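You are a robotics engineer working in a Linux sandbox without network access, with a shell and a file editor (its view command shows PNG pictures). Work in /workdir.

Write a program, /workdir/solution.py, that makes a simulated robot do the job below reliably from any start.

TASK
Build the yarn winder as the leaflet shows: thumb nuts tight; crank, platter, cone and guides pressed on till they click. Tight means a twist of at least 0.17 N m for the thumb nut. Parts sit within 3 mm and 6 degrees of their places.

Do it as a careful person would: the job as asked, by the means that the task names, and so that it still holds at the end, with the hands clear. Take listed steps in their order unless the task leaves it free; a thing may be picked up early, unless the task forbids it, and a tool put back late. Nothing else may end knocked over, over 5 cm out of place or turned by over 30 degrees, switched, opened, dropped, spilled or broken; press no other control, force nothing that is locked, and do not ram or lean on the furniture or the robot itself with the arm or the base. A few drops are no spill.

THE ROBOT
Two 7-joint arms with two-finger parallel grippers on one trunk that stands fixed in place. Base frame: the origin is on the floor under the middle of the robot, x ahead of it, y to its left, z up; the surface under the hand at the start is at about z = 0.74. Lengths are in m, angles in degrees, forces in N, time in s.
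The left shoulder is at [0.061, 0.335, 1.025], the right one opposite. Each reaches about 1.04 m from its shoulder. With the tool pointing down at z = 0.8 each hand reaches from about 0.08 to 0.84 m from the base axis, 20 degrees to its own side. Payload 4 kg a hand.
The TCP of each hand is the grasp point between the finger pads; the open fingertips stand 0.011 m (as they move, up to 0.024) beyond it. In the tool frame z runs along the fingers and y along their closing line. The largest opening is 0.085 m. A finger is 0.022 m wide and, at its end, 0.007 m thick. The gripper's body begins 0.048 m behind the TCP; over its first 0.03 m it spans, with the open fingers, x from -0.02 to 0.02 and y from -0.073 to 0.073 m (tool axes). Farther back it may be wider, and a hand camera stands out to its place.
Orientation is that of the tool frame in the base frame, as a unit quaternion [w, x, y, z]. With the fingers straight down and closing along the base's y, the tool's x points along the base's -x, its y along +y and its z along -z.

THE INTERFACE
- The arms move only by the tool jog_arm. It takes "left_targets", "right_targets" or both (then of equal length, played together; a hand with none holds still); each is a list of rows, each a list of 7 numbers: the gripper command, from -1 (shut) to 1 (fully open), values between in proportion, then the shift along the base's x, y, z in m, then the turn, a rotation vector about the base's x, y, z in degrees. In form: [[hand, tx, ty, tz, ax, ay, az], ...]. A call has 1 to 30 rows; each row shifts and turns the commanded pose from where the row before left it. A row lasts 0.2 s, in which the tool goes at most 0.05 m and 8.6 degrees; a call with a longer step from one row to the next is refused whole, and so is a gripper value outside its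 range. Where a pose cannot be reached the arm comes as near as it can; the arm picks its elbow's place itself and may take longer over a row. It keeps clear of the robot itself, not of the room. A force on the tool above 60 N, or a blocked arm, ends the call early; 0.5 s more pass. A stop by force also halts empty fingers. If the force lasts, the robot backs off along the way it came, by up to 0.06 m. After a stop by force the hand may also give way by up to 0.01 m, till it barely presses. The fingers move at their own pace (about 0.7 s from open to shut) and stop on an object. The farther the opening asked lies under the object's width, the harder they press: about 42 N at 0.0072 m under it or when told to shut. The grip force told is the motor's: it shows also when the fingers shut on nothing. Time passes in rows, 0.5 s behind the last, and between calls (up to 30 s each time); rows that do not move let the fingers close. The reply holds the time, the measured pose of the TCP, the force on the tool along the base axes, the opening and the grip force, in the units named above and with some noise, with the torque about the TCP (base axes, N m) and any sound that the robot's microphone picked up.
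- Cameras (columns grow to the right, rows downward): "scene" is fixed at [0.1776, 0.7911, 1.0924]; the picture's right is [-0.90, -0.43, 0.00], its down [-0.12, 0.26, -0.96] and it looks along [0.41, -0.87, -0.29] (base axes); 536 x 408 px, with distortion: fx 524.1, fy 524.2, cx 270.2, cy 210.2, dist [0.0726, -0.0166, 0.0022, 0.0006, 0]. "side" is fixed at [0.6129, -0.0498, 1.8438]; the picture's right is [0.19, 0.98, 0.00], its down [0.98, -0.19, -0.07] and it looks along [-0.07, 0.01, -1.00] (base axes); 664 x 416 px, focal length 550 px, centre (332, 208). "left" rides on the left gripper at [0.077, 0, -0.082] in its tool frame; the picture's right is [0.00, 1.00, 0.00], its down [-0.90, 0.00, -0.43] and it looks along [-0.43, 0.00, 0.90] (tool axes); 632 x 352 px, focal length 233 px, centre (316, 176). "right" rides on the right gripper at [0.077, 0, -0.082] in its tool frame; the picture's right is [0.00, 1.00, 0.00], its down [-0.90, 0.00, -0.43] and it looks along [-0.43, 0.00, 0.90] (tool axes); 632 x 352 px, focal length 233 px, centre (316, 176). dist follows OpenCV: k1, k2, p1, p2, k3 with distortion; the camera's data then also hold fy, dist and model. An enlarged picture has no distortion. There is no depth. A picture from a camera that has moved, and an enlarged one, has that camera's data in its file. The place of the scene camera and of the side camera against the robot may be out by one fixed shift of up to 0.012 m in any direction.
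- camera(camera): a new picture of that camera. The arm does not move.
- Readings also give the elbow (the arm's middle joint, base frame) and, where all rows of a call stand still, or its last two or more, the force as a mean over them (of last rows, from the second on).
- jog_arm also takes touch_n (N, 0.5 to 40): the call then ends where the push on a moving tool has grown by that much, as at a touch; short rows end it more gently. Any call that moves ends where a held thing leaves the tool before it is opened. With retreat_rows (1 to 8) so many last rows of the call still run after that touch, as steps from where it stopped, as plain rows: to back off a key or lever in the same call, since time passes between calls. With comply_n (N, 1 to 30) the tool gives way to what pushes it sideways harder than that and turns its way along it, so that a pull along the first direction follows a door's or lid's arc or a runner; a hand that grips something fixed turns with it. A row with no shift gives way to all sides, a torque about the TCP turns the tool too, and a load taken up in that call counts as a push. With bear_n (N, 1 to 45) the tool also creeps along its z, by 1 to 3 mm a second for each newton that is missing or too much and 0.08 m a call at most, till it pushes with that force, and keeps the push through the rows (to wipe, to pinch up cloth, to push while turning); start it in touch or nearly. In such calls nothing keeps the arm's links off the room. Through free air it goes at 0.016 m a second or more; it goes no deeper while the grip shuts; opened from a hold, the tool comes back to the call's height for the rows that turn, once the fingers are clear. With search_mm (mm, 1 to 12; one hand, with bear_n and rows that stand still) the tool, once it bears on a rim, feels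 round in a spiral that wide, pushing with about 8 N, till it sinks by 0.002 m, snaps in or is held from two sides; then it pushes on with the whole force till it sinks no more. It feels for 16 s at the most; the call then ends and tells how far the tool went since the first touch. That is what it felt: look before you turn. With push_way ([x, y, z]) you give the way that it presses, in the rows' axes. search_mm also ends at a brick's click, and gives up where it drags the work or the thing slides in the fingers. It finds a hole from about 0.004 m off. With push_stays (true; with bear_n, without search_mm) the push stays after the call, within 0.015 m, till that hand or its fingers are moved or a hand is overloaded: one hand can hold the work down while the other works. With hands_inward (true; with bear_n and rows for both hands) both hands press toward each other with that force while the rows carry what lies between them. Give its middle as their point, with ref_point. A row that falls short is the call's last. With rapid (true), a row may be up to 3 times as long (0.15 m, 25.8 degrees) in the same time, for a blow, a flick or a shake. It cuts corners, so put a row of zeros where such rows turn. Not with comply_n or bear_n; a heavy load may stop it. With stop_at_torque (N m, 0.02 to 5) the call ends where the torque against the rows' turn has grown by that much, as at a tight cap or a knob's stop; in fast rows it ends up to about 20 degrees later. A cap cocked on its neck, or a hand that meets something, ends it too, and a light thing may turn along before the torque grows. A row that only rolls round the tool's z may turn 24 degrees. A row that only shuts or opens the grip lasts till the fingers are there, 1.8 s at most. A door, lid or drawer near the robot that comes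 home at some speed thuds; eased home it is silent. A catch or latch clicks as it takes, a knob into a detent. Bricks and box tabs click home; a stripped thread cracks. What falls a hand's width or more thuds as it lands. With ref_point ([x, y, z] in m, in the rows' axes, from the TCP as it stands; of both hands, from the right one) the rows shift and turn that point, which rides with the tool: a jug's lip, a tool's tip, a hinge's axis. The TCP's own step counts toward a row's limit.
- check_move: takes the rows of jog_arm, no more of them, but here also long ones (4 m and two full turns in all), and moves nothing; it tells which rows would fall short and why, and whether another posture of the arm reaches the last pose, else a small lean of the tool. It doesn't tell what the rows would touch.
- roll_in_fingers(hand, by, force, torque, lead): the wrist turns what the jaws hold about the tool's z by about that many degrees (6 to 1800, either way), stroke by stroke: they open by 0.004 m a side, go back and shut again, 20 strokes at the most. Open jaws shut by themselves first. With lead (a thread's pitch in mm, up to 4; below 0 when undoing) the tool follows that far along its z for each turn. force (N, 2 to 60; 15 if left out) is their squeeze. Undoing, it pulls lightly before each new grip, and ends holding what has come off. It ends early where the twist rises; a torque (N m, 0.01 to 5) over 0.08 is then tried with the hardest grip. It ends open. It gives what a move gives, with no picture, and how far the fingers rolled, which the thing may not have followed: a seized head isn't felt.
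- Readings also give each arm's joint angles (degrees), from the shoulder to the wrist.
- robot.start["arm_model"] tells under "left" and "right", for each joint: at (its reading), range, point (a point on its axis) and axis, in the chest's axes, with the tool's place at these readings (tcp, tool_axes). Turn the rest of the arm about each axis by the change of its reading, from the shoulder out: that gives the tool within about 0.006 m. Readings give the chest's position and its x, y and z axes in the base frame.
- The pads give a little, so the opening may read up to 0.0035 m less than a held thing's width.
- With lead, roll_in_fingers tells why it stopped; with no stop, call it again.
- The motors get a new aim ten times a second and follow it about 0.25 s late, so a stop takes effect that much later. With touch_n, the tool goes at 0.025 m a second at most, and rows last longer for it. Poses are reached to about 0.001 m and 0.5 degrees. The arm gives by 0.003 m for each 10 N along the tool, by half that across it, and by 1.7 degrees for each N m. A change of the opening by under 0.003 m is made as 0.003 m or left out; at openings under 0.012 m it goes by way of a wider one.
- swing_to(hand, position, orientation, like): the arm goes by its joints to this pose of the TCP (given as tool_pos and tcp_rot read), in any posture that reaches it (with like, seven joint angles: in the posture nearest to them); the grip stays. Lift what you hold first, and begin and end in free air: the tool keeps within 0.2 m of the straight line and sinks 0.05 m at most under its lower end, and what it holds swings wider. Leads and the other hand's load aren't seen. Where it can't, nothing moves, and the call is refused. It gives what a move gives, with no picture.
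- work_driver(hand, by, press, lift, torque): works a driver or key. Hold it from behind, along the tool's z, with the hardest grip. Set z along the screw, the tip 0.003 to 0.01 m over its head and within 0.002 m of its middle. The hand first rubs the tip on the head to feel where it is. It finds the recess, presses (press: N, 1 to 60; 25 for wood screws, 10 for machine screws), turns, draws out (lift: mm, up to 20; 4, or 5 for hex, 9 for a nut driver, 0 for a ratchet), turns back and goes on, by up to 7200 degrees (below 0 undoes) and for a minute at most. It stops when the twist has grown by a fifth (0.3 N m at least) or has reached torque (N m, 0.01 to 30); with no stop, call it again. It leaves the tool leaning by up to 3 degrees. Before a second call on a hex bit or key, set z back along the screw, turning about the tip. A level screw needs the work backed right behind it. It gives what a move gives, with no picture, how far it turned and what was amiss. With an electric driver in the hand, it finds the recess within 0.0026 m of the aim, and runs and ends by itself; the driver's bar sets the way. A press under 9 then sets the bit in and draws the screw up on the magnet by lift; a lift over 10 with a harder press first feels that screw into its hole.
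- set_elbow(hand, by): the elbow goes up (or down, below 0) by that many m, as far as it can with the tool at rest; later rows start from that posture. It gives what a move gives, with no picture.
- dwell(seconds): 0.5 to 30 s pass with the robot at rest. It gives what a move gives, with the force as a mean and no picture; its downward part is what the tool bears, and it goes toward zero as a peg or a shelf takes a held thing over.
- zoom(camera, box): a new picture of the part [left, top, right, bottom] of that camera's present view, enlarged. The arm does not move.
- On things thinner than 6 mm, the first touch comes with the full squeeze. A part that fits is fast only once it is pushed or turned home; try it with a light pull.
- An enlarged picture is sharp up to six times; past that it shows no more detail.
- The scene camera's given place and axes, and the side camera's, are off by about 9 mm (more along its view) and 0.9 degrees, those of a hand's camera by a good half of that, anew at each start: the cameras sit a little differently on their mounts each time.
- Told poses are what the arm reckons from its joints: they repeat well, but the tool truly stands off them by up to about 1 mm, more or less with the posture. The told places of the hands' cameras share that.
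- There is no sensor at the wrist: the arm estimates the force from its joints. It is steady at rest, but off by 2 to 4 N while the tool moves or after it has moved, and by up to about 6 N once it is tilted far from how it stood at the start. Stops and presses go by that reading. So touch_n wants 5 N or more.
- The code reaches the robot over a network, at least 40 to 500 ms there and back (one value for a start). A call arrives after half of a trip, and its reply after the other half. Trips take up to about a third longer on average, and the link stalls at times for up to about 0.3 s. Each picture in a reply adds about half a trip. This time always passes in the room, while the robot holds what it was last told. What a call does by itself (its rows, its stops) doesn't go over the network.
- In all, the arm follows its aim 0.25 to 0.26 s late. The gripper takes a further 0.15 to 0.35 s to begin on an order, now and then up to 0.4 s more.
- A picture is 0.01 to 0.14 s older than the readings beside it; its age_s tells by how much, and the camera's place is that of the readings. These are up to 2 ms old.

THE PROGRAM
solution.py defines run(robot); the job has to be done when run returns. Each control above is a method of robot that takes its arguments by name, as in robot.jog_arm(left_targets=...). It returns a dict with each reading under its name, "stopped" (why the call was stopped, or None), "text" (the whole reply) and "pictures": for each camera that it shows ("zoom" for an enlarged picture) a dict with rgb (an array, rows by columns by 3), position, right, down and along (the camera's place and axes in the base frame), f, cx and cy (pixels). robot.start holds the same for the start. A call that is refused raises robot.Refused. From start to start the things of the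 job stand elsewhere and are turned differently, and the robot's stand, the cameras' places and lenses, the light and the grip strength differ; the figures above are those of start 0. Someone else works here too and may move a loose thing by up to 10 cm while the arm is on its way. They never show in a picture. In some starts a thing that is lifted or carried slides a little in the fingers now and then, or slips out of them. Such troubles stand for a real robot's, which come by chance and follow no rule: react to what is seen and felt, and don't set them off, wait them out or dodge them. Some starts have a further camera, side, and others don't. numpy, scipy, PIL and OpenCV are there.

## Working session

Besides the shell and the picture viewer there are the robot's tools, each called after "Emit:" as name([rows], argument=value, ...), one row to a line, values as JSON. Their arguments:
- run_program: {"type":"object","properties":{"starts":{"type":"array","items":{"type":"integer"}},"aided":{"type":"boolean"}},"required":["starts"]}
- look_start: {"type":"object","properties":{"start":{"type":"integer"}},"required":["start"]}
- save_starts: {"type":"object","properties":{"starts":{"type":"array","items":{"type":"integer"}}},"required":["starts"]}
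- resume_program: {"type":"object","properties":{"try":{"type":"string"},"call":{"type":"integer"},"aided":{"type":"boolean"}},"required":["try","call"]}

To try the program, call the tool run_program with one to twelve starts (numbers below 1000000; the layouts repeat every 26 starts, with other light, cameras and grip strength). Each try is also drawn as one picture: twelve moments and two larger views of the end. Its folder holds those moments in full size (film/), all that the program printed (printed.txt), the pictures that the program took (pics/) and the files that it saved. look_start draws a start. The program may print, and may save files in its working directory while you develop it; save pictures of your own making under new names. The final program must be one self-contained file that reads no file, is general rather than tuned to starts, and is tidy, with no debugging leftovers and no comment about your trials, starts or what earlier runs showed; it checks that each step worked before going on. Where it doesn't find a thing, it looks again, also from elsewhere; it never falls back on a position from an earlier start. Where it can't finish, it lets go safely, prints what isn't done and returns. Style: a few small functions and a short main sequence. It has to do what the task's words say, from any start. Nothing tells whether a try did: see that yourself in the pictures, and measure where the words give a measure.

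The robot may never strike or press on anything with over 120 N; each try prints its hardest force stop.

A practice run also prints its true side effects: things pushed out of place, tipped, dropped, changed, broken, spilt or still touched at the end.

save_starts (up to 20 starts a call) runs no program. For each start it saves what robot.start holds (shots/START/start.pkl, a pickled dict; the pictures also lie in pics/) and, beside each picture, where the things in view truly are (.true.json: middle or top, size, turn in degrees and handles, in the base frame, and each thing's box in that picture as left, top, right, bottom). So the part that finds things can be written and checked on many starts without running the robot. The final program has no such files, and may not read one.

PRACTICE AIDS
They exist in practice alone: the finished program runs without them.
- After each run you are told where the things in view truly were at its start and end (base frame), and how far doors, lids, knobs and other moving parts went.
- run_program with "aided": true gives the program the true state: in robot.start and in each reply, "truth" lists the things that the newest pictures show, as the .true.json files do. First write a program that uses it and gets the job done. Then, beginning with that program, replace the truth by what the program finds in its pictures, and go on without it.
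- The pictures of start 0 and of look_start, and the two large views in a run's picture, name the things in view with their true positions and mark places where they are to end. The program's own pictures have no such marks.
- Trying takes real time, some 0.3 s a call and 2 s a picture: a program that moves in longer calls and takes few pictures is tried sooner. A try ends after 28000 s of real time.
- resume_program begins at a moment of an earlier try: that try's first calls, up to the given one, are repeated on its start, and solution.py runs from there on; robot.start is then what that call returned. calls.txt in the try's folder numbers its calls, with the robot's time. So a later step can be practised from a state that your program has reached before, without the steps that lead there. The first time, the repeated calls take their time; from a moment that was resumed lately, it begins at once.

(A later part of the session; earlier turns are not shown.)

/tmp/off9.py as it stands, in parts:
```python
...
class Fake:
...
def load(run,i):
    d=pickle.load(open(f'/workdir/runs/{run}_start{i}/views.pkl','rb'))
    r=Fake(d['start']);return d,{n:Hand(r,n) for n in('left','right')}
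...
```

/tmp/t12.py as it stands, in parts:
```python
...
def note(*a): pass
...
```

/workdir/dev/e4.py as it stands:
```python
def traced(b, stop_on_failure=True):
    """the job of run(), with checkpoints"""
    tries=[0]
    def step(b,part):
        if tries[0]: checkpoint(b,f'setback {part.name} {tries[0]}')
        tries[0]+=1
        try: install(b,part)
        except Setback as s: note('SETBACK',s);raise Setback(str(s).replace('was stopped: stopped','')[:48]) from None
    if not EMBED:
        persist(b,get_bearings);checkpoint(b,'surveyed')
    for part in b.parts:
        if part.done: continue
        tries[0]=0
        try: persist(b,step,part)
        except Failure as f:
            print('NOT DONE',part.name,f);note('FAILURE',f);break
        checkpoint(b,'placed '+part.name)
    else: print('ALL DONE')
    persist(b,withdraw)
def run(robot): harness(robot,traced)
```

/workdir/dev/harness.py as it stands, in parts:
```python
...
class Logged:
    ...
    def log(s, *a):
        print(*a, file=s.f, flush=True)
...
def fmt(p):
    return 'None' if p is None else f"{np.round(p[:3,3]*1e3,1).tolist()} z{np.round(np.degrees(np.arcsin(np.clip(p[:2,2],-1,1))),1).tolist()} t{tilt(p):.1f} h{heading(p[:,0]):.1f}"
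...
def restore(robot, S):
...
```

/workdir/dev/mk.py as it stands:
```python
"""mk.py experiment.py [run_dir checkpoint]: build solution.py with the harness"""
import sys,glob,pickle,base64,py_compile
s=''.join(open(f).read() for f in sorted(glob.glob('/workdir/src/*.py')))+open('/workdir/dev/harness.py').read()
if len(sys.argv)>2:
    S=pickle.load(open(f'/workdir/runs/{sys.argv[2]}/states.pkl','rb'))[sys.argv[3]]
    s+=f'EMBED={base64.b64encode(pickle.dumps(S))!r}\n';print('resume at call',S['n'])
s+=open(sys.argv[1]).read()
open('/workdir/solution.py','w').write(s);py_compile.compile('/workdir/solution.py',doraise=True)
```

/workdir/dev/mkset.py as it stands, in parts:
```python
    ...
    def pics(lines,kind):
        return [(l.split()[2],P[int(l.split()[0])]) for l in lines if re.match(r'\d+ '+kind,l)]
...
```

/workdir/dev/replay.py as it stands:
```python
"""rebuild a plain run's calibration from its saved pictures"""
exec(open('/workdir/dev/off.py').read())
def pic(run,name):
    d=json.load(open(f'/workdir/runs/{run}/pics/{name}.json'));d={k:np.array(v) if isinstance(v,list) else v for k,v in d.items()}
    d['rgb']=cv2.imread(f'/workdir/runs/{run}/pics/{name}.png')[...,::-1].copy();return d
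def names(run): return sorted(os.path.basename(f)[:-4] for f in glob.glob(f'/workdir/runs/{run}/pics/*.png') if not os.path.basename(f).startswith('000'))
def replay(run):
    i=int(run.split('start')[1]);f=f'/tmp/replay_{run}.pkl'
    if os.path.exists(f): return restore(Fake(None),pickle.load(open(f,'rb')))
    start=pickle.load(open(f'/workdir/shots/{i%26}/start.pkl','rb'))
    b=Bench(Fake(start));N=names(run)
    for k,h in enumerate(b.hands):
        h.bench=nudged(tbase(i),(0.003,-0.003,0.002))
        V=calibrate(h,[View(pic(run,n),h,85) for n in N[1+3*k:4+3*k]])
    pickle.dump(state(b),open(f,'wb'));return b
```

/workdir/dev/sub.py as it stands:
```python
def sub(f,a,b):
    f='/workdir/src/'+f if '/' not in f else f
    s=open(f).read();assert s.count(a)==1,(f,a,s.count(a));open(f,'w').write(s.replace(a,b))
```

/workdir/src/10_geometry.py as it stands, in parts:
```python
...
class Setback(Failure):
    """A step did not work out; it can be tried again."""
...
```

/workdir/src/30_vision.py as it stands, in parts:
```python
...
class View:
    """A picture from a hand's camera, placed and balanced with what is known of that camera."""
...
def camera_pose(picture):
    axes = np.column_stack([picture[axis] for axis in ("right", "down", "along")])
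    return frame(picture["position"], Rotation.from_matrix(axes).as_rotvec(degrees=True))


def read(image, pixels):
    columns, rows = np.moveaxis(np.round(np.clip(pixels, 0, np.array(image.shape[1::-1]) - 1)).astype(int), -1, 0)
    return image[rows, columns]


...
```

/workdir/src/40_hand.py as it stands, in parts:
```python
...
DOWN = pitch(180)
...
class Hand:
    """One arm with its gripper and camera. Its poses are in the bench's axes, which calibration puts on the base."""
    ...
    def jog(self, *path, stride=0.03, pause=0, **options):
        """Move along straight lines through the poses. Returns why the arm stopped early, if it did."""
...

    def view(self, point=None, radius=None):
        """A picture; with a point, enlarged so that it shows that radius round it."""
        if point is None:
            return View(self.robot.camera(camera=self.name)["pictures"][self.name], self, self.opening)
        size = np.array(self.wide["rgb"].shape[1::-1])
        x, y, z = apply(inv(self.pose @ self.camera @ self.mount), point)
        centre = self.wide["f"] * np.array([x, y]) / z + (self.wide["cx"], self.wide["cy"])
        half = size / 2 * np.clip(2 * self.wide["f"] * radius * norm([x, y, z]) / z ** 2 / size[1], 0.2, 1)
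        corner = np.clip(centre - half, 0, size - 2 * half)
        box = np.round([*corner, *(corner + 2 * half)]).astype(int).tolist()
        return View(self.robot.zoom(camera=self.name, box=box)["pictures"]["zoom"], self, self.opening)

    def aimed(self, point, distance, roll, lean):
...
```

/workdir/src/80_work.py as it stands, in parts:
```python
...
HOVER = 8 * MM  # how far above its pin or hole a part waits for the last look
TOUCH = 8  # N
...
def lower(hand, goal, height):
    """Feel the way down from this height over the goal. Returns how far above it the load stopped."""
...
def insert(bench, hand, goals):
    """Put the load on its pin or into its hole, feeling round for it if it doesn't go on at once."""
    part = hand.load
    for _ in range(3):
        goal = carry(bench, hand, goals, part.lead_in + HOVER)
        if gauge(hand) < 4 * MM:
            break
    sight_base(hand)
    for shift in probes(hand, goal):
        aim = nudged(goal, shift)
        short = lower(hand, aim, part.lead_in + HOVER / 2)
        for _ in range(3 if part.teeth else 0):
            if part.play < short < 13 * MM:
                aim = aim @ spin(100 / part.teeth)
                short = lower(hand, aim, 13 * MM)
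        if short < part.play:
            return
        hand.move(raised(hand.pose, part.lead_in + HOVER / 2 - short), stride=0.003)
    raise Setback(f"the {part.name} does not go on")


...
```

View /tmp/a.png

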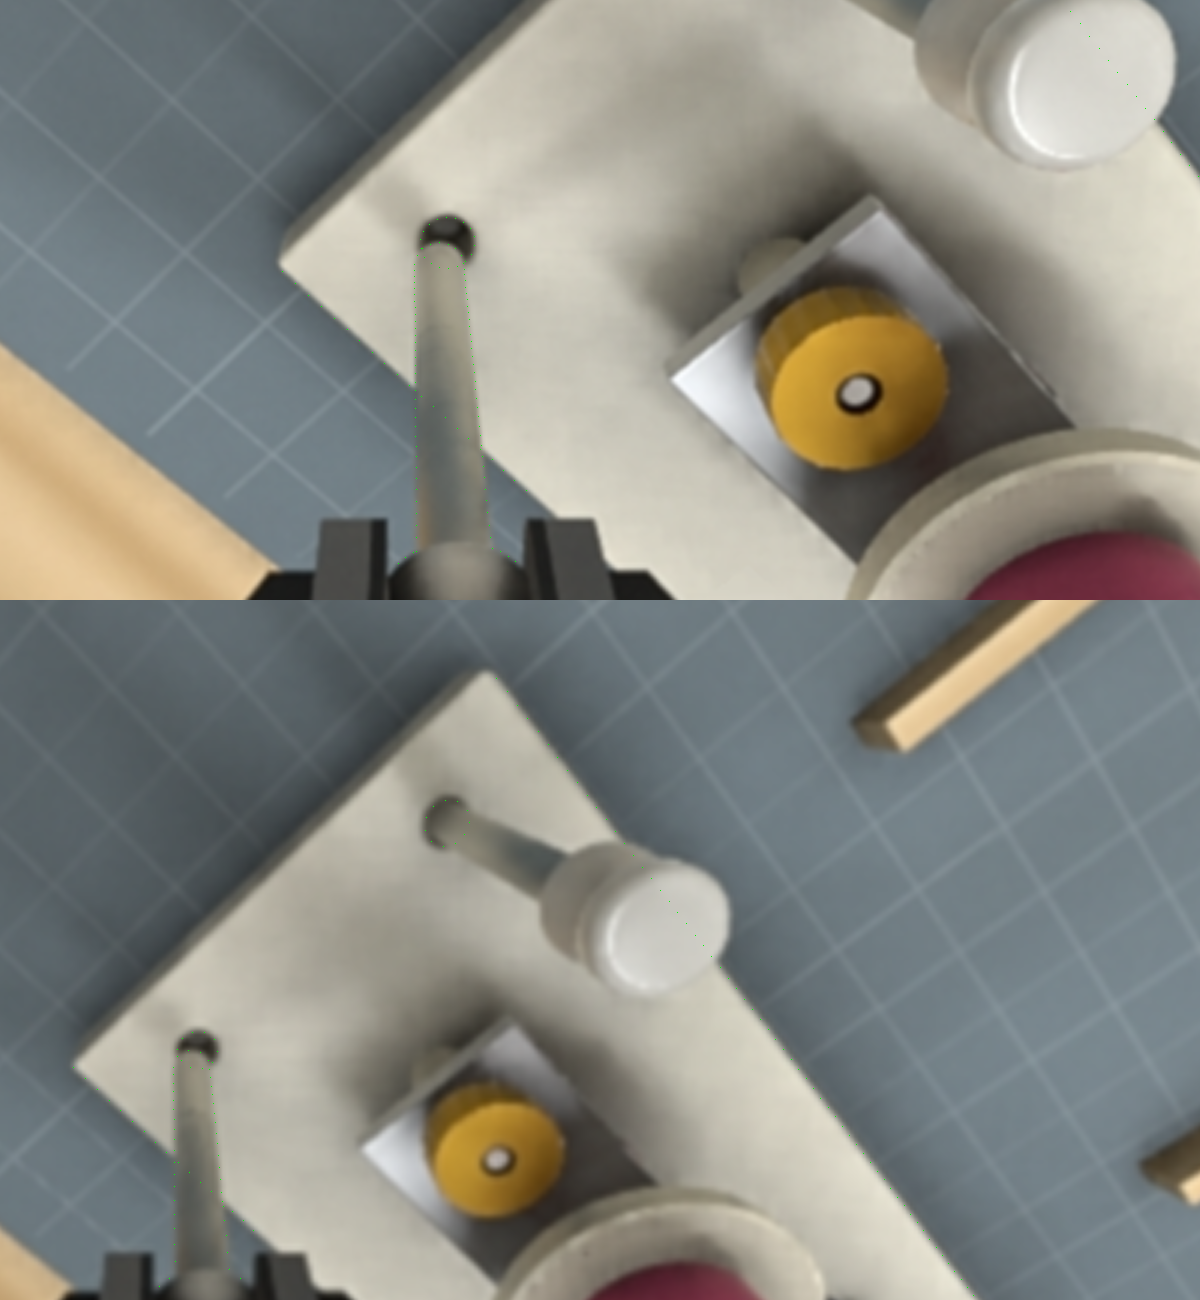

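```bash
cd /workdir && grep -E "^(420|426|430|434|438) " runs/027_start46/log.txt | cut -c1-170; cat > /tmp/t13.py <<'E'
exec(open('/workdir/dev/replay.py').read())
for i in (0,1,19,20,21):
    h=Hand(Fake(pickle.load(open(f'shots/{i}/start.pkl','rb'))),'right');print(i,fmt(h.camera))
S=pickle.load(open('runs/x46/states.pkl','rb'))['a'];b=restore(Fake(None),S);h=b.hands[1]
P=pickle.load(open('runs/027_start46/pics.pkl','rb'))
for n in (421,427,428,431,435,439):
    v=View(P[n],h,15.6);print(n,fmt(v.tool@DOWN),P[n].get('age_s'))
E
python3 /tmp/t13.py; cat runs/025_start46/pics/000_right.json; echo; cat shots/20/pics/000_right.json
```

```text
420 1210s dwell r seconds=0.5 -> [93.5, -374.1, 143.1] t0.5 h-65.7 F [0.2, -2.0, -1.6] T [0.34, -0.04, 0.08] o15.6 g51  
426 1220s jog_arm r rows=5 g-1.00 [0.0, 0.0, -25.0] [0.0, 0.0, 0.0] -> [-37.9, 120.3, 115.8] t1.0 h-44.9 F [0.6, -1.0, 2.0] T [0.15, 0.01, 0.14] o15.6 g51  
430 1224s jog_arm r touch_n=8 rows=13 g-1.00 [0.0, 0.0, -19.0] [0.0, 0.0, 0.0] -> [-36.5, 120.3, 106.9] t1.0 h-44.8 F [-0.5, -2.2, 0.8] T [0.21, -0.05, 0.1] o15.6 g50 sto
434 1229s jog_arm r touch_n=8 rows=13 g-1.00 [0.0, 0.0, -19.0] [0.0, 0.0, 0.0] -> [-37.4, 120.4, 107.1] t1.0 h-44.8 F [0.6, -2.5, 1.3] T [0.3, 0.16, 0.18] o15.6 g50 stopp
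438 1234s jog_arm r touch_n=8 rows=13 g-1.00 [0.0, 0.0, -19.0] [0.0, 0.0, 0.0] -> [-35.3, 119.6, 95.6] t1.0 h-44.8 F [0.7, -0.6, 2.4] T [0.09, 0.03, 0.2] o15.6 g51 stoppe
0 [76.5, -0.7, -82.0] z[-25.4, -0.1] t25.4 h90.0
1 [78.0, -0.0, -81.5] z[-25.5, -0.0] t25.5 h90.0
19 [76.3, -0.5, -81.5] z[-25.4, 0.1] t25.4 h90.0
20 [76.4, 0.6, -81.5] z[-25.6, 0.1] t25.6 h89.9
21 [76.2, 0.7, -81.5] z[-25.5, 0.0] t25.5 h90.0
421 [92.6, -372.7, 143.1] z[-0.2, 0.4] t0.5 h-155.9 0.05
427 [-39.1, 121.5, 115.8] z[-0.3, -1.0] t1.1 h-134.9 0.048
428 [-39.1, 121.5, 115.9] z[-0.3, -1.0] t1.1 h-134.9 0.035
431 [-37.8, 122.5, 107.6] z[-0.2, -1.0] t1.0 h-134.9 0.047
435 [-38.3, 122.7, 108.0] z[-0.2, -1.0] t1.0 h-134.9 0.036
439 [-36.5, 121.8, 96.4] z[-0.3, -1.0] t1.1 h-134.9 0.044
{"position": [0.3763, -0.298, 1.1225], "right": [0.0024, 1.0, -0.0014], "down": [0.9024, -0.0015, 0.4309], "along": [0.4309, -0.0023, -0.9024], "f": 232.9, "cx": 316.0, "cy": 176.0, "age_s": 0.043}
{"position": [0.4128, -0.3109, 1.0731], "right": [-0.0015, 1.0, 0.0005], "down": [0.9017, 0.0012, 0.4322], "along": [0.4322, 0.0011, -0.9017], "f": 232.9, "cx": 316.0, "cy": 176.0, "age_s": 0.125}
```

```bash
cd /workdir && cat > /tmp/t14.py <<'E'
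exec(open('/workdir/dev/off.py').read())
import re
for run in ('023_start9','023_start13','024_start22'):
    S=pickle.load(open(f'runs/{run}/states.pkl','rb'));P=pickle.load(open(f'runs/{run}/pics.pkl','rb'));L=open(f'runs/{run}/log.txt').read().split('\n')
    D={'l':[],'r':[]}
    for name,st in S.items():
        pass
    marks=sorted(S.values(),key=lambda s:s['n']);last=None;based=0
    for l in L:
        if l.startswith('== check'): based=0
        if '# base' in l: based=1
        m=re.match(r'(\d+) \d+s \w+ (\w) .*-> \[(.*?)\]',l)
        if m: last=(m.group(2),np.array(eval(m.group(3))))
        m=re.match(r'(\d+) zoom (\w)',l)
        if m and last[0]==m.group(2) and not based:
            n=int(m.group(1));st=[s for s in marks if s['n']<=n]
            if not st: continue
            H=st[-1]['H'][m.group(2)=='r'];tool=inv(H['bench'])@camera_pose(P[n])@inv(H['camera'])
            D[m.group(2)].append(tool[:3,:3].T@(tool[:3,3]*1e3-last[1]))
    for k,v in D.items(): print(run,k,len(v),'mean',np.mean(v,0).round(2),'sd',np.std(v,0).round(2),'cam',fmt(marks[0]['H'][k=='r']['camera']))
E
python3 /tmp/t14.py
```

```text
023_start9 l 63 mean [-0.08 -0.21 -0.24] sd [0.37 0.21 0.31] cam [77.0, 0.1, -80.4] z[-25.6, 0.0] t25.6 h90.0
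023_start9 r 37 mean [ 1.22 -0.91  0.05] sd [0.41 0.55 0.23] cam [76.1, 0.7, -81.4] z[-25.5, -0.0] t25.5 h90.1
023_start13 l 45 mean [ 0.51 -0.25 -0.1 ] sd [0.39 0.19 0.33] cam [76.3, 0.4, -80.6] z[-25.4, -0.0] t25.4 h89.9
023_start13 r 39 mean [1.46 1.37 0.12] sd [0.73 0.52 0.38] cam [75.8, -1.0, -81.6] z[-25.5, 0.1] t25.5 h89.8
024_start22 l 48 mean [-0.11 -0.64  0.12] sd [0.45 0.23 0.29] cam [76.9, 0.6, -80.7] z[-25.5, -0.0] t25.5 h90.0
024_start22 r 7 mean [ 0.98 -0.9   0.41] sd [0.53 0.75 0.29] cam [76.2, 1.0, -81.4] z[-25.5, 0.0] t25.5 h89.9
```

```bash
cd /workdir && cat > /tmp/t15.py <<'E'
exec(open('/workdir/dev/off.py').read())
import re
for run in ('023_start9','023_start13','023_start6','024_start22'):
    S=pickle.load(open(f'runs/{run}/states.pkl','rb'));P=pickle.load(open(f'runs/{run}/pics.pkl','rb'));L=open(f'runs/{run}/log.txt').read().split('\n')
    D={'l':[],'r':[]}
    marks=sorted(S.values(),key=lambda s:s['n']);last=None;based=0
    for l in L:
        if l.startswith('== check'): based=0
        if '# base' in l: based=1
        m=re.match(r'(\d+) \d+s (\w+) (\w) .*-> \[(.*?)\]',l)
        if m: last=(m.group(3),np.array(eval(m.group(4))),m.group(2))
        m=re.match(r'(\d+) (?:zoom|camera) (\w)',l)
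        if m and last[0]==m.group(2) and not based:
            n=int(m.group(1));st=[s for s in marks if s['n']<=n]
            if not st: continue
            H=st[-1]['H'][m.group(2)=='r'];tool=inv(H['bench'])@camera_pose(P[n])@inv(H['camera'])
            D[m.group(2)].append((tool,tool[:3,3]*1e3-last[1],last[2]))
    for k,v in D.items():
        if len(v)<15: continue
        y=np.concatenate([d for _,d,_ in v]);out=[]
        for name,f in (('tool',lambda T:T[:3,:3]),('base',lambda T:np.eye(3)),('both',lambda T:np.c_[T[:3,:3],np.eye(3)]),('both+lin',lambda T:np.c_[T[:3,:3],np.eye(3),np.kron(np.eye(3),T[:3,3])])):
            A=np.vstack([f(T) for T,_,_ in v]);x=np.linalg.lstsq(A,y,rcond=None)[0];out.append(f'{name} rms {np.std(A@x-y):.2f}'+(f' {x.round(2)}' if name=='both' else ''))
        print(run,k,len(v),f'raw {np.sqrt(np.mean(y**2)):.2f}',*out,sep=' | ')
E
python3 /tmp/t15.py; grep -n "zoom\|camera" dev/harness.py | head -5; python3 - <<'E'
import pickle
d=pickle.load(open('/workdir/shots/20/start.pkl','rb'));print({k:v for k,v in d.items() if 'tool' in k or 'tcp' in k})
E
```

```text
023_start9 | l | 102 | raw 0.35 | tool rms 0.29 | base rms 0.29 | both rms 0.18 [-0.03 -0.16 -0.98  0.01  0.11 -0.83] | both+lin rms 0.17
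023_start9 | r | 69 | raw 0.99 | tool rms 0.34 | base rms 0.45 | both rms 0.17 [ 0.78 -0.53  0.02  0.55  0.74  0.15] | both+lin rms 0.17
023_start13 | l | 76 | raw 0.46 | tool rms 0.30 | base rms 0.41 | both rms 0.17 [ 0.47 -0.14 -1.01  0.2   0.08 -0.99] | both+lin rms 0.16
023_start13 | r | 68 | raw 1.32 | tool rms 0.55 | base rms 0.73 | both rms 0.19 [ 1.19  0.87  0.06  0.77 -0.77 -0.05] | both+lin rms 0.19
023_start6 | l | 84 | raw 0.31 | tool rms 0.27 | base rms 0.24 | both rms 0.17 [-0.09  0.01 -0.71 -0.09  0.17 -0.76] | both+lin rms 0.17
023_start6 | r | 100 | raw 0.81 | tool rms 0.32 | base rms 0.42 | both rms 0.17 [ 0.36 -0.68  0.15  0.42  0.68  0.04] | both+lin rms 0.16
024_start22 | l | 82 | raw 0.51 | tool rms 0.32 | base rms 0.32 | both rms 0.16 [ 0.   -0.51 -0.77 -0.04  0.22 -1.02] | both+lin rms 0.15
024_start22 | r | 36 | raw 1.20 | tool rms 0.37 | base rms 0.58 | both rms 0.14 [ 0.72 -0.98 -0.05  0.72  0.85  0.07] | both+lin rms 0.13
15:            hn = k.get('hand') or k.get('camera') or ('left' if 'left_targets' in k else 'right' if 'right_targets' in k else None)
17:            desc = {a: (np.round(v, 2).tolist() if isinstance(v, (list, float)) else v) for a, v in k.items() if 'targets' not in a and a not in ('hand', 'camera', 'position', 'orientation', 'like')}
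25:            if name in ('camera', 'zoom'):
{'left_tool_pos': [0.5225, 0.1485, 1.0022], 'left_tcp_rot': [0.0, 0.0, 1.0, 0.0], 'right_tool_pos': [0.4892, -0.3115, 0.9916], 'right_tcp_rot': [0.0, 0.0, 1.0, 0.0]}
```

```bash
cd /workdir && cat > solution.py <<'E'
def run(robot):
    for r in (robot.camera(camera="right"), robot.zoom(camera="right", box=[100, 100, 300, 211])):
        print({k: v for k, v in r.items() if k not in ("pictures", "text", "arm_model")}, list(r["pictures"]), r["text"][:300])
E
```

```text
(no output)
```

Emit:
resume_program(try="025_start46", call=418)

```text
start 46: the program ran to its end; ended at 1207 s after 2 calls; force stops 0; side effects: yw guide1 is still touched; picture: runs/029_start46/film.png
truly, at the start (base frame, m): large gear middle [0.462, -0.242, 0.773], turned -86.0 degrees; idler gear middle [0.617, 0.335, 0.76], turned 111.0 degrees; small gear middle [0.528, 0.332, 0.775], turned -54.0 degrees; gear plate middle [0.723, -0.048, 0.765], turned -90.0 degrees; thumb nut middle [0.661, 0.402, 0.749], turned 119.0 degrees; yarn guide middle [0.683, 0.335, 0.803], turned -90.0 degrees; thumb nut middle [0.635, -0.48, 0.749], turned 163.0 degrees; yarn guide middle [0.683, -0.415, 0.803], turned -90.0 degrees; crank middle [0.57, -0.25, 0.761], turned -1.0 degrees; platter middle [0.461, 0.124, 0.759], turned 28.0 degrees; winding cone middle [0.683, -0.255, 0.795], turned -90.0 degrees; winder base middle [0.588, -0.04, 0.779], turned -90.0 degrees; yarn winder board middle [0.623, -0.04, 0.753], turned -90.0 degrees; pink tray middle [0.558, -0.595, 0.751], turned 0.0 degrees
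truly, at the end (base frame, m): large gear middle [0.588, -0.1, 0.793], turned -73.0 degrees; gear plate middle [0.587, -0.059, 0.792], turned -90.0 degrees; thumb nut middle [0.588, 0.038, 0.802], turned -144.0 degrees; yarn guide middle [0.624, 0.082, 0.807], turned -131.0 degrees; thumb nut middle [0.588, -0.154, 0.802], turned 88.0 degrees; yarn guide middle [0.682, -0.414, 0.854], turned -90.0 degrees; crank middle [0.588, -0.122, 0.831], turned -89.0 degrees; platter middle [0.588, -0.003, 0.825], turned 18.0 degrees; winding cone middle [0.588, -0.003, 0.871], turned -73.0 degrees; pink tray middle [0.558, -0.595, 0.751], turned 0.0 degrees; yarn winder board middle [0.623, -0.04, 0.753], turned -90.0 degrees; winder base middle [0.588, -0.04, 0.779], turned -90.0 degrees; yarn winder leaflet middle [0.878, -0.028, 0.873], turned -88.0 degrees
{'stopped': None, 'taken': ''} ['right'] taken
{'stopped': None, '3.16 times; it has an f, cx and cy of its own': ''} ['zoom'] 3.16 times; it has an f, cx and cy of its own
```

```bash
cd /workdir && python3 - <<'E'
exec(open('/workdir/dev/sub.py').read())
sub('40_hand.py','''    def view(self, point=None, radius=None):
        """A picture; with a point, enlarged so that it shows that radius round it."""
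        if point is None:
            return View(self.robot.camera(camera=self.name)["pictures"][self.name], self, self.opening)
        size''','''    def view(self, point=None, radius=None):
        """A picture at rest; with a point, enlarged. It is placed by the tool's reading, which is what moves go by."""
        if point is None:
            picture = self.robot.camera(camera=self.name)["pictures"][self.name]
        else:
            picture = self.robot.zoom(camera=self.name, box=self.box(point, radius))["pictures"]["zoom"]
        picture["position"] = (self.bench @ self.pose @ self.camera)[:3, 3]
        return View(picture, self, self.opening)

    def box(self, point, radius):
        """The part of the camera's picture that shows this radius round a point."""
        size''')
sub('40_hand.py','''        box = np.round([*corner, *(corner + 2 * half)]).astype(int).tolist()
        return View(self.robot.zoom(camera=self.name, box=box)["pictures"]["zoom"], self, self.opening)
''','''        return np.round([*corner, *(corner + 2 * half)]).astype(int).tolist()
''')
sub('80_work.py','''    """Put the load on its pin or into its hole, feeling round for it if it doesn't go on at once."""''','''    """Put the load on its pin or into its hole. If it doesn't go on at once, try round about, and lastly in a spiral."""''')
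sub('80_work.py','''    raise Setback(f"the {part.name} does not go on")
''','''    lower(hand, goal, part.lead_in + HOVER / 2)
    hand.jog(pause=3, bear_n=TOUCH, search_mm=5, push_way=[0, 0, -1])
    note('spiral', hand.pose @ inv(hand.hold.pose))
    if (hand.pose @ inv(hand.hold.pose) - goal)[2, 3] > part.play:
        raise Setback(f"the {part.name} does not go on")
''')
E
python3 dev/mk.py dev/e4.py; rm -rf runs/026_* runs/027_* runs/028_* runs/029_*; df -h /workdir | tail -1
```

```text
/dev/vda        252G  5.2G   77G   7% /
```

Emit:
run_program(starts=[45,46,47,13,22,2])

```text
start 45: the program ran to its end; ended at 1259 s after 427 calls; force stops 0; side effects: none; picture: runs/030_start45/film.png
truly, at the start (base frame, m): large gear middle [0.492, -0.291, 0.775], turned 44.0 degrees; idler gear middle [0.63, 0.308, 0.76], turned -13.0 degrees; small gear middle [0.456, 0.308, 0.77], turned -6.0 degrees; gear plate middle [0.723, 0.052, 0.765], turned -90.0 degrees; thumb nut middle [0.638, 0.236, 0.757], turned 135.0 degrees; yarn guide middle [0.683, 0.435, 0.803], turned -90.0 degrees; thumb nut middle [0.718, -0.27, 0.757], turned 30.0 degrees; yarn guide middle [0.683, -0.315, 0.803], turned -90.0 degrees; crank middle [0.48, -0.17, 0.76], turned 11.0 degrees; platter middle [0.5, 0.432, 0.769], turned 14.0 degrees; winding cone middle [0.646, -0.135, 0.768], turned 131.0 degrees; winder base middle [0.588, 0.06, 0.779], turned -90.0 degrees; yarn winder board middle [0.623, 0.06, 0.753], turned -90.0 degrees
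truly, at the end (base frame, m): large gear middle [0.589, 0.001, 0.793], turned 79.0 degrees; idler gear middle [0.588, 0.058, 0.778], turned -42.0 degrees; small gear middle [0.589, 0.098, 0.793], turned -90.0 degrees; gear plate middle [0.589, 0.043, 0.792], turned -90.0 degrees; thumb nut middle [0.589, 0.139, 0.802], turned -143.0 degrees; yarn guide middle [0.625, 0.182, 0.807], turned -122.0 degrees; thumb nut middle [0.588, -0.053, 0.802], turned 39.0 degrees; yarn guide middle [0.553, 0.183, 0.807], turned -28.0 degrees; crank middle [0.589, -0.021, 0.831], turned -90.0 degrees; platter middle [0.589, 0.098, 0.825], turned -33.0 degrees; winding cone middle [0.589, 0.098, 0.871], turned -92.0 degrees; pincushion middle [0.328, -0.7, 0.757], turned -90.0 degrees; pink tray middle [0.558, -0.495, 0.751], turned 0.0 degrees
ALL DONE

start 46: the program ran to its end; ended at 1467 s after 552 calls; force stops 0; side effects: none; picture: runs/030_start46/film.png
truly, at the start (base frame, m): large gear middle [0.462, -0.242, 0.773], turned -86.0 degrees; idler gear middle [0.617, 0.335, 0.76], turned 111.0 degrees; small gear middle [0.528, 0.332, 0.775], turned -54.0 degrees; gear plate middle [0.723, -0.048, 0.765], turned -90.0 degrees; thumb nut middle [0.661, 0.402, 0.749], turned 119.0 degrees; yarn guide middle [0.683, 0.335, 0.803], turned -90.0 degrees; thumb nut middle [0.635, -0.48, 0.749], turned 163.0 degrees; yarn guide middle [0.683, -0.415, 0.803], turned -90.0 degrees; crank middle [0.57, -0.25, 0.761], turned -1.0 degrees; platter middle [0.461, 0.124, 0.759], turned 28.0 degrees; winding cone middle [0.683, -0.255, 0.795], turned -90.0 degrees; winder base middle [0.588, -0.04, 0.779], turned -90.0 degrees; yarn winder board middle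 [0.623, -0.04, 0.753], turned -90.0 degrees; pink tray middle [0.558, -0.595, 0.751], turned 0.0 degrees
truly, at the end (base frame, m): large gear middle [0.588, -0.1, 0.793], turned -75.0 degrees; idler gear middle [0.589, -0.043, 0.778], turned 64.0 degrees; small gear middle [0.588, -0.003, 0.793], turned -90.0 degrees; gear plate middle [0.588, -0.059, 0.792], turned -90.0 degrees; thumb nut middle [0.588, -0.154, 0.802], turned 40.0 degrees; yarn guide middle [0.625, 0.082, 0.807], turned -109.0 degrees; thumb nut middle [0.589, 0.038, 0.802], turned -84.0 degrees; yarn guide middle [0.553, 0.082, 0.807], turned -47.0 degrees; crank middle [0.589, -0.122, 0.831], turned -89.0 degrees; platter middle [0.588, -0.003, 0.825], turned 14.0 degrees; winding cone middle [0.588, -0.003, 0.871], turned -64.0 degrees; pink tray middle [0.558, -0.595, 0.751], turned 0.0 degrees; pincushion middle [0.328, -0.8, 0.757], turned -90.0 degrees
Setback: the left thumb nut is not where it should be.
Setback: the right thumb nut is not where it should be.
ALL DONE

start 47: the program ran to its end; ended at 1449 s after 493 calls; force stops 0; side effects: none; picture: runs/030_start47/film.png
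truly, at the start (base frame, m): large gear middle [0.618, -0.165, 0.775], turned -90.0 degrees; idler gear middle [0.725, 0.247, 0.76], turned -111.0 degrees; small gear middle [0.565, 0.3, 0.775], turned 15.0 degrees; gear plate middle [0.773, 0.052, 0.765], turned -90.0 degrees; thumb nut middle [0.791, 0.294, 0.757], turned 0.0 degrees; yarn guide middle [0.733, 0.435, 0.803], turned -90.0 degrees; thumb nut middle [0.694, -0.234, 0.757], turned -26.0 degrees; yarn guide middle [0.733, -0.315, 0.803], turned -90.0 degrees; crank middle [0.614, -0.239, 0.761], turned -170.0 degrees; platter middle [0.59, 0.389, 0.769], turned -177.0 degrees; winding cone middle [0.746, -0.095, 0.768], turned -69.0 degrees; winder base middle [0.638, 0.06, 0.779], turned -90.0 degrees; yarn winder board middle [0.673, 0.06, 0.753], turned -90.0 degrees
truly, at the end (base frame, m): large gear middle [0.638, 0.0, 0.793], turned -50.0 degrees; idler gear middle [0.638, 0.058, 0.778], turned -155.0 degrees; small gear middle [0.638, 0.097, 0.793], turned 10.0 degrees; gear plate middle [0.637, 0.043, 0.792], turned -90.0 degrees; thumb nut middle [0.638, 0.138, 0.802], turned -64.0 degrees; yarn guide middle [0.674, 0.182, 0.807], turned -165.0 degrees; thumb nut middle [0.638, -0.054, 0.802], turned -28.0 degrees; yarn guide middle [0.602, 0.182, 0.807], turned -26.0 degrees; crank middle [0.638, -0.021, 0.831], turned -89.0 degrees; platter middle [0.638, 0.097, 0.825], turned 160.0 degrees; winding cone middle [0.638, 0.097, 0.871], turned -59.0 degrees; pincushion middle [0.378, -0.7, 0.757], turned -90.0 degrees; pink tray middle [0.608, -0.495, 0.751], turned 0.0 degrees
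Setback: the crank is not where it should be.
ALL DONE

start 13: the program ran to its end; ended at 1242 s after 422 calls; force stops 0; side effects: none; picture: runs/030_start13/film.png
truly, at the start (base frame, m): large gear middle [0.529, -0.467, 0.775], turned -180.0 degrees; idler gear middle [0.743, 0.321, 0.76], turned 168.0 degrees; small gear middle [0.57, 0.351, 0.775], turned 163.0 degrees; gear plate middle [0.723, -0.048, 0.765], turned -90.0 degrees; thumb nut middle [0.593, 0.27, 0.757], turned -4.0 degrees; yarn guide middle [0.683, 0.335, 0.803], turned -90.0 degrees; thumb nut middle [0.739, -0.33, 0.757], turned -36.0 degrees; yarn guide middle [0.683, -0.415, 0.803], turned -90.0 degrees; crank middle [0.522, -0.375, 0.761], turned 108.0 degrees; platter middle [0.536, 0.169, 0.769], turned -122.0 degrees; winding cone middle [0.656, -0.24, 0.768], turned -32.0 degrees; winder base middle [0.588, -0.04, 0.779], turned -90.0 degrees; yarn winder board middle [0.623, -0.04, 0.753], turned -90.0 degrees; yarn winder leaflet middle [0.874, -0.042, 0.873], turned -89.0 degrees; pink tray middle [0.558, -0.595, 0.751], turned 0.0 degrees
truly, at the end (base frame, m): large gear middle [0.588, -0.1, 0.793], turned -133.0 degrees; idler gear middle [0.588, -0.043, 0.778], turned 141.0 degrees; small gear middle [0.588, -0.003, 0.793], turned 118.0 degrees; gear plate middle [0.588, -0.059, 0.792], turned -90.0 degrees; thumb nut middle [0.588, 0.038, 0.802], turned -60.0 degrees; yarn guide middle [0.624, 0.082, 0.807], turned -108.0 degrees; thumb nut middle [0.588, -0.154, 0.802], turned -24.0 degrees; yarn guide middle [0.552, 0.082, 0.807], turned -70.0 degrees; crank middle [0.588, -0.122, 0.831], turned -91.0 degrees; platter middle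 [0.588, -0.003, 0.825], turned -134.0 degrees; winding cone middle [0.588, -0.003, 0.871], turned -62.0 degrees; pink tray middle [0.558, -0.595, 0.751], turned 0.0 degrees; pincushion middle [0.328, -0.8, 0.757], turned -90.0 degrees
ALL DONE

start 22: the program ran to its end; ended at 1655 s after 592 calls; force stops 0; side effects: none; picture: runs/030_start22/film.png
truly, at the start (base frame, m): large gear middle [0.511, -0.295, 0.773], turned -116.0 degrees; idler gear middle [0.819, 0.435, 0.76], turned -6.0 degrees; small gear middle [0.526, 0.26, 0.775], turned -120.0 degrees; gear plate middle [0.773, 0.002, 0.765], turned -90.0 degrees; thumb nut middle [0.693, 0.232, 0.757], turned -84.0 degrees; yarn guide middle [0.733, 0.385, 0.803], turned -90.0 degrees; thumb nut middle [0.647, -0.406, 0.757], turned 178.0 degrees; yarn guide middle [0.733, -0.365, 0.803], turned -90.0 degrees; crank middle [0.614, -0.237, 0.761], turned -180.0 degrees; platter middle [0.597, 0.365, 0.769], turned -33.0 degrees; winding cone middle [0.774, -0.18, 0.768], turned 155.0 degrees; winder base middle [0.638, 0.01, 0.779], turned -90.0 degrees; yarn winder board middle [0.673, 0.01, 0.753], turned -90.0 degrees; pink tray middle [0.608, -0.545, 0.751], turned 0.0 degrees
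truly, at the end (base frame, m): large gear middle [0.638, -0.05, 0.793], turned -14.0 degrees; idler gear middle [0.639, 0.007, 0.778], turned -64.0 degrees; small gear middle [0.639, 0.048, 0.793], turned -148.0 degrees; gear plate middle [0.639, -0.007, 0.792], turned -90.0 degrees; thumb nut middle [0.639, 0.088, 0.802], turned -130.0 degrees; yarn guide middle [0.675, 0.132, 0.807], turned -79.0 degrees; thumb nut middle [0.638, -0.104, 0.802], turned -147.0 degrees; yarn guide middle [0.603, 0.132, 0.807], turned -32.0 degrees; crank middle [0.638, -0.071, 0.831], turned -90.0 degrees; platter middle [0.639, 0.048, 0.825], turned -74.0 degrees; winding cone middle [0.639, 0.048, 0.871], turned -100.0 degrees; pincushion middle [0.378, -0.75, 0.757], turned -90.0 degrees; pink tray middle [0.608, -0.545, 0.751], turned 0.0 degrees
Setback: the gear plate is not on its seat.
Setback: the right arm  (right hand): the held thing left.
ALL DONE

start 2: the program ran to its end; ended at 1368 s after 466 calls; force stops 0; side effects: none; picture: runs/030_start2/film.png
truly, at the start (base frame, m): large gear middle [0.573, -0.094, 0.775], turned 19.0 degrees; idler gear middle [0.597, 0.405, 0.76], turned 17.0 degrees; small gear middle [0.486, 0.358, 0.775], turned 179.0 degrees; gear plate middle [0.723, 0.102, 0.765], turned -90.0 degrees; thumb nut middle [0.767, 0.399, 0.757], turned 165.0 degrees; yarn guide middle [0.683, 0.485, 0.803], turned -90.0 degrees; thumb nut middle [0.653, -0.159, 0.757], turned 6.0 degrees; yarn guide middle [0.683, -0.265, 0.803], turned -90.0 degrees; crank middle [0.46, -0.163, 0.757], turned 100.0 degrees; platter middle [0.508, 0.443, 0.769], turned -115.0 degrees; winding cone middle [0.738, -0.099, 0.768],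 turned 66.0 degrees; winder base middle [0.588, 0.11, 0.779], turned -90.0 degrees; pink tray middle [0.558, -0.445, 0.751], turned 0.0 degrees; yarn winder board middle [0.623, 0.11, 0.753], turned -90.0 degrees
truly, at the end (base frame, m): large gear middle [0.589, 0.05, 0.793], turned 32.0 degrees; idler gear middle [0.589, 0.108, 0.778], turned -39.0 degrees; small gear middle [0.589, 0.147, 0.793], turned 149.0 degrees; gear plate middle [0.589, 0.092, 0.792], turned -90.0 degrees; thumb nut middle [0.589, 0.188, 0.802], turned 95.0 degrees; yarn guide middle [0.625, 0.232, 0.807], turned -119.0 degrees; thumb nut middle [0.589, -0.004, 0.802], turned 0.0 degrees; yarn guide middle [0.553, 0.232, 0.807], turned -47.0 degrees; crank middle [0.589, 0.028, 0.831], turned -90.0 degrees; platter middle [0.589, 0.147, 0.825], turned -145.0 degrees; winding cone middle [0.589, 0.147, 0.871], turned 97.0 degrees; pincushion middle [0.328, -0.65, 0.757], turned -90.0 degrees; pink tray middle [0.558, -0.445, 0.751], turned 0.0 degrees
Setback: the near yarn guide is not on its seat.
ALL DONE
```

```bash
cd /workdir; cp -r src dev/bak/src_v11; ls runs | tail -20; wc -l src/*
```

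```text
023_start6
023_start9
024_start12
024_start22
024_start25
024_start3
024_start9
025_start44
025_start45
025_start46
025_start47
025_start48
025_start49
030_start13
030_start2
030_start22
030_start45
030_start46
030_start47
x46
  119 src/10_geometry.py
  179 src/20_kit.py
  183 src/30_vision.py
  167 src/40_hand.py
   79 src/50_calib.py
  208 src/60_search.py
  165 src/65_plan.py
  112 src/70_bench.py
  323 src/80_work.py
   54 src/90_main.py
 1589 total
```

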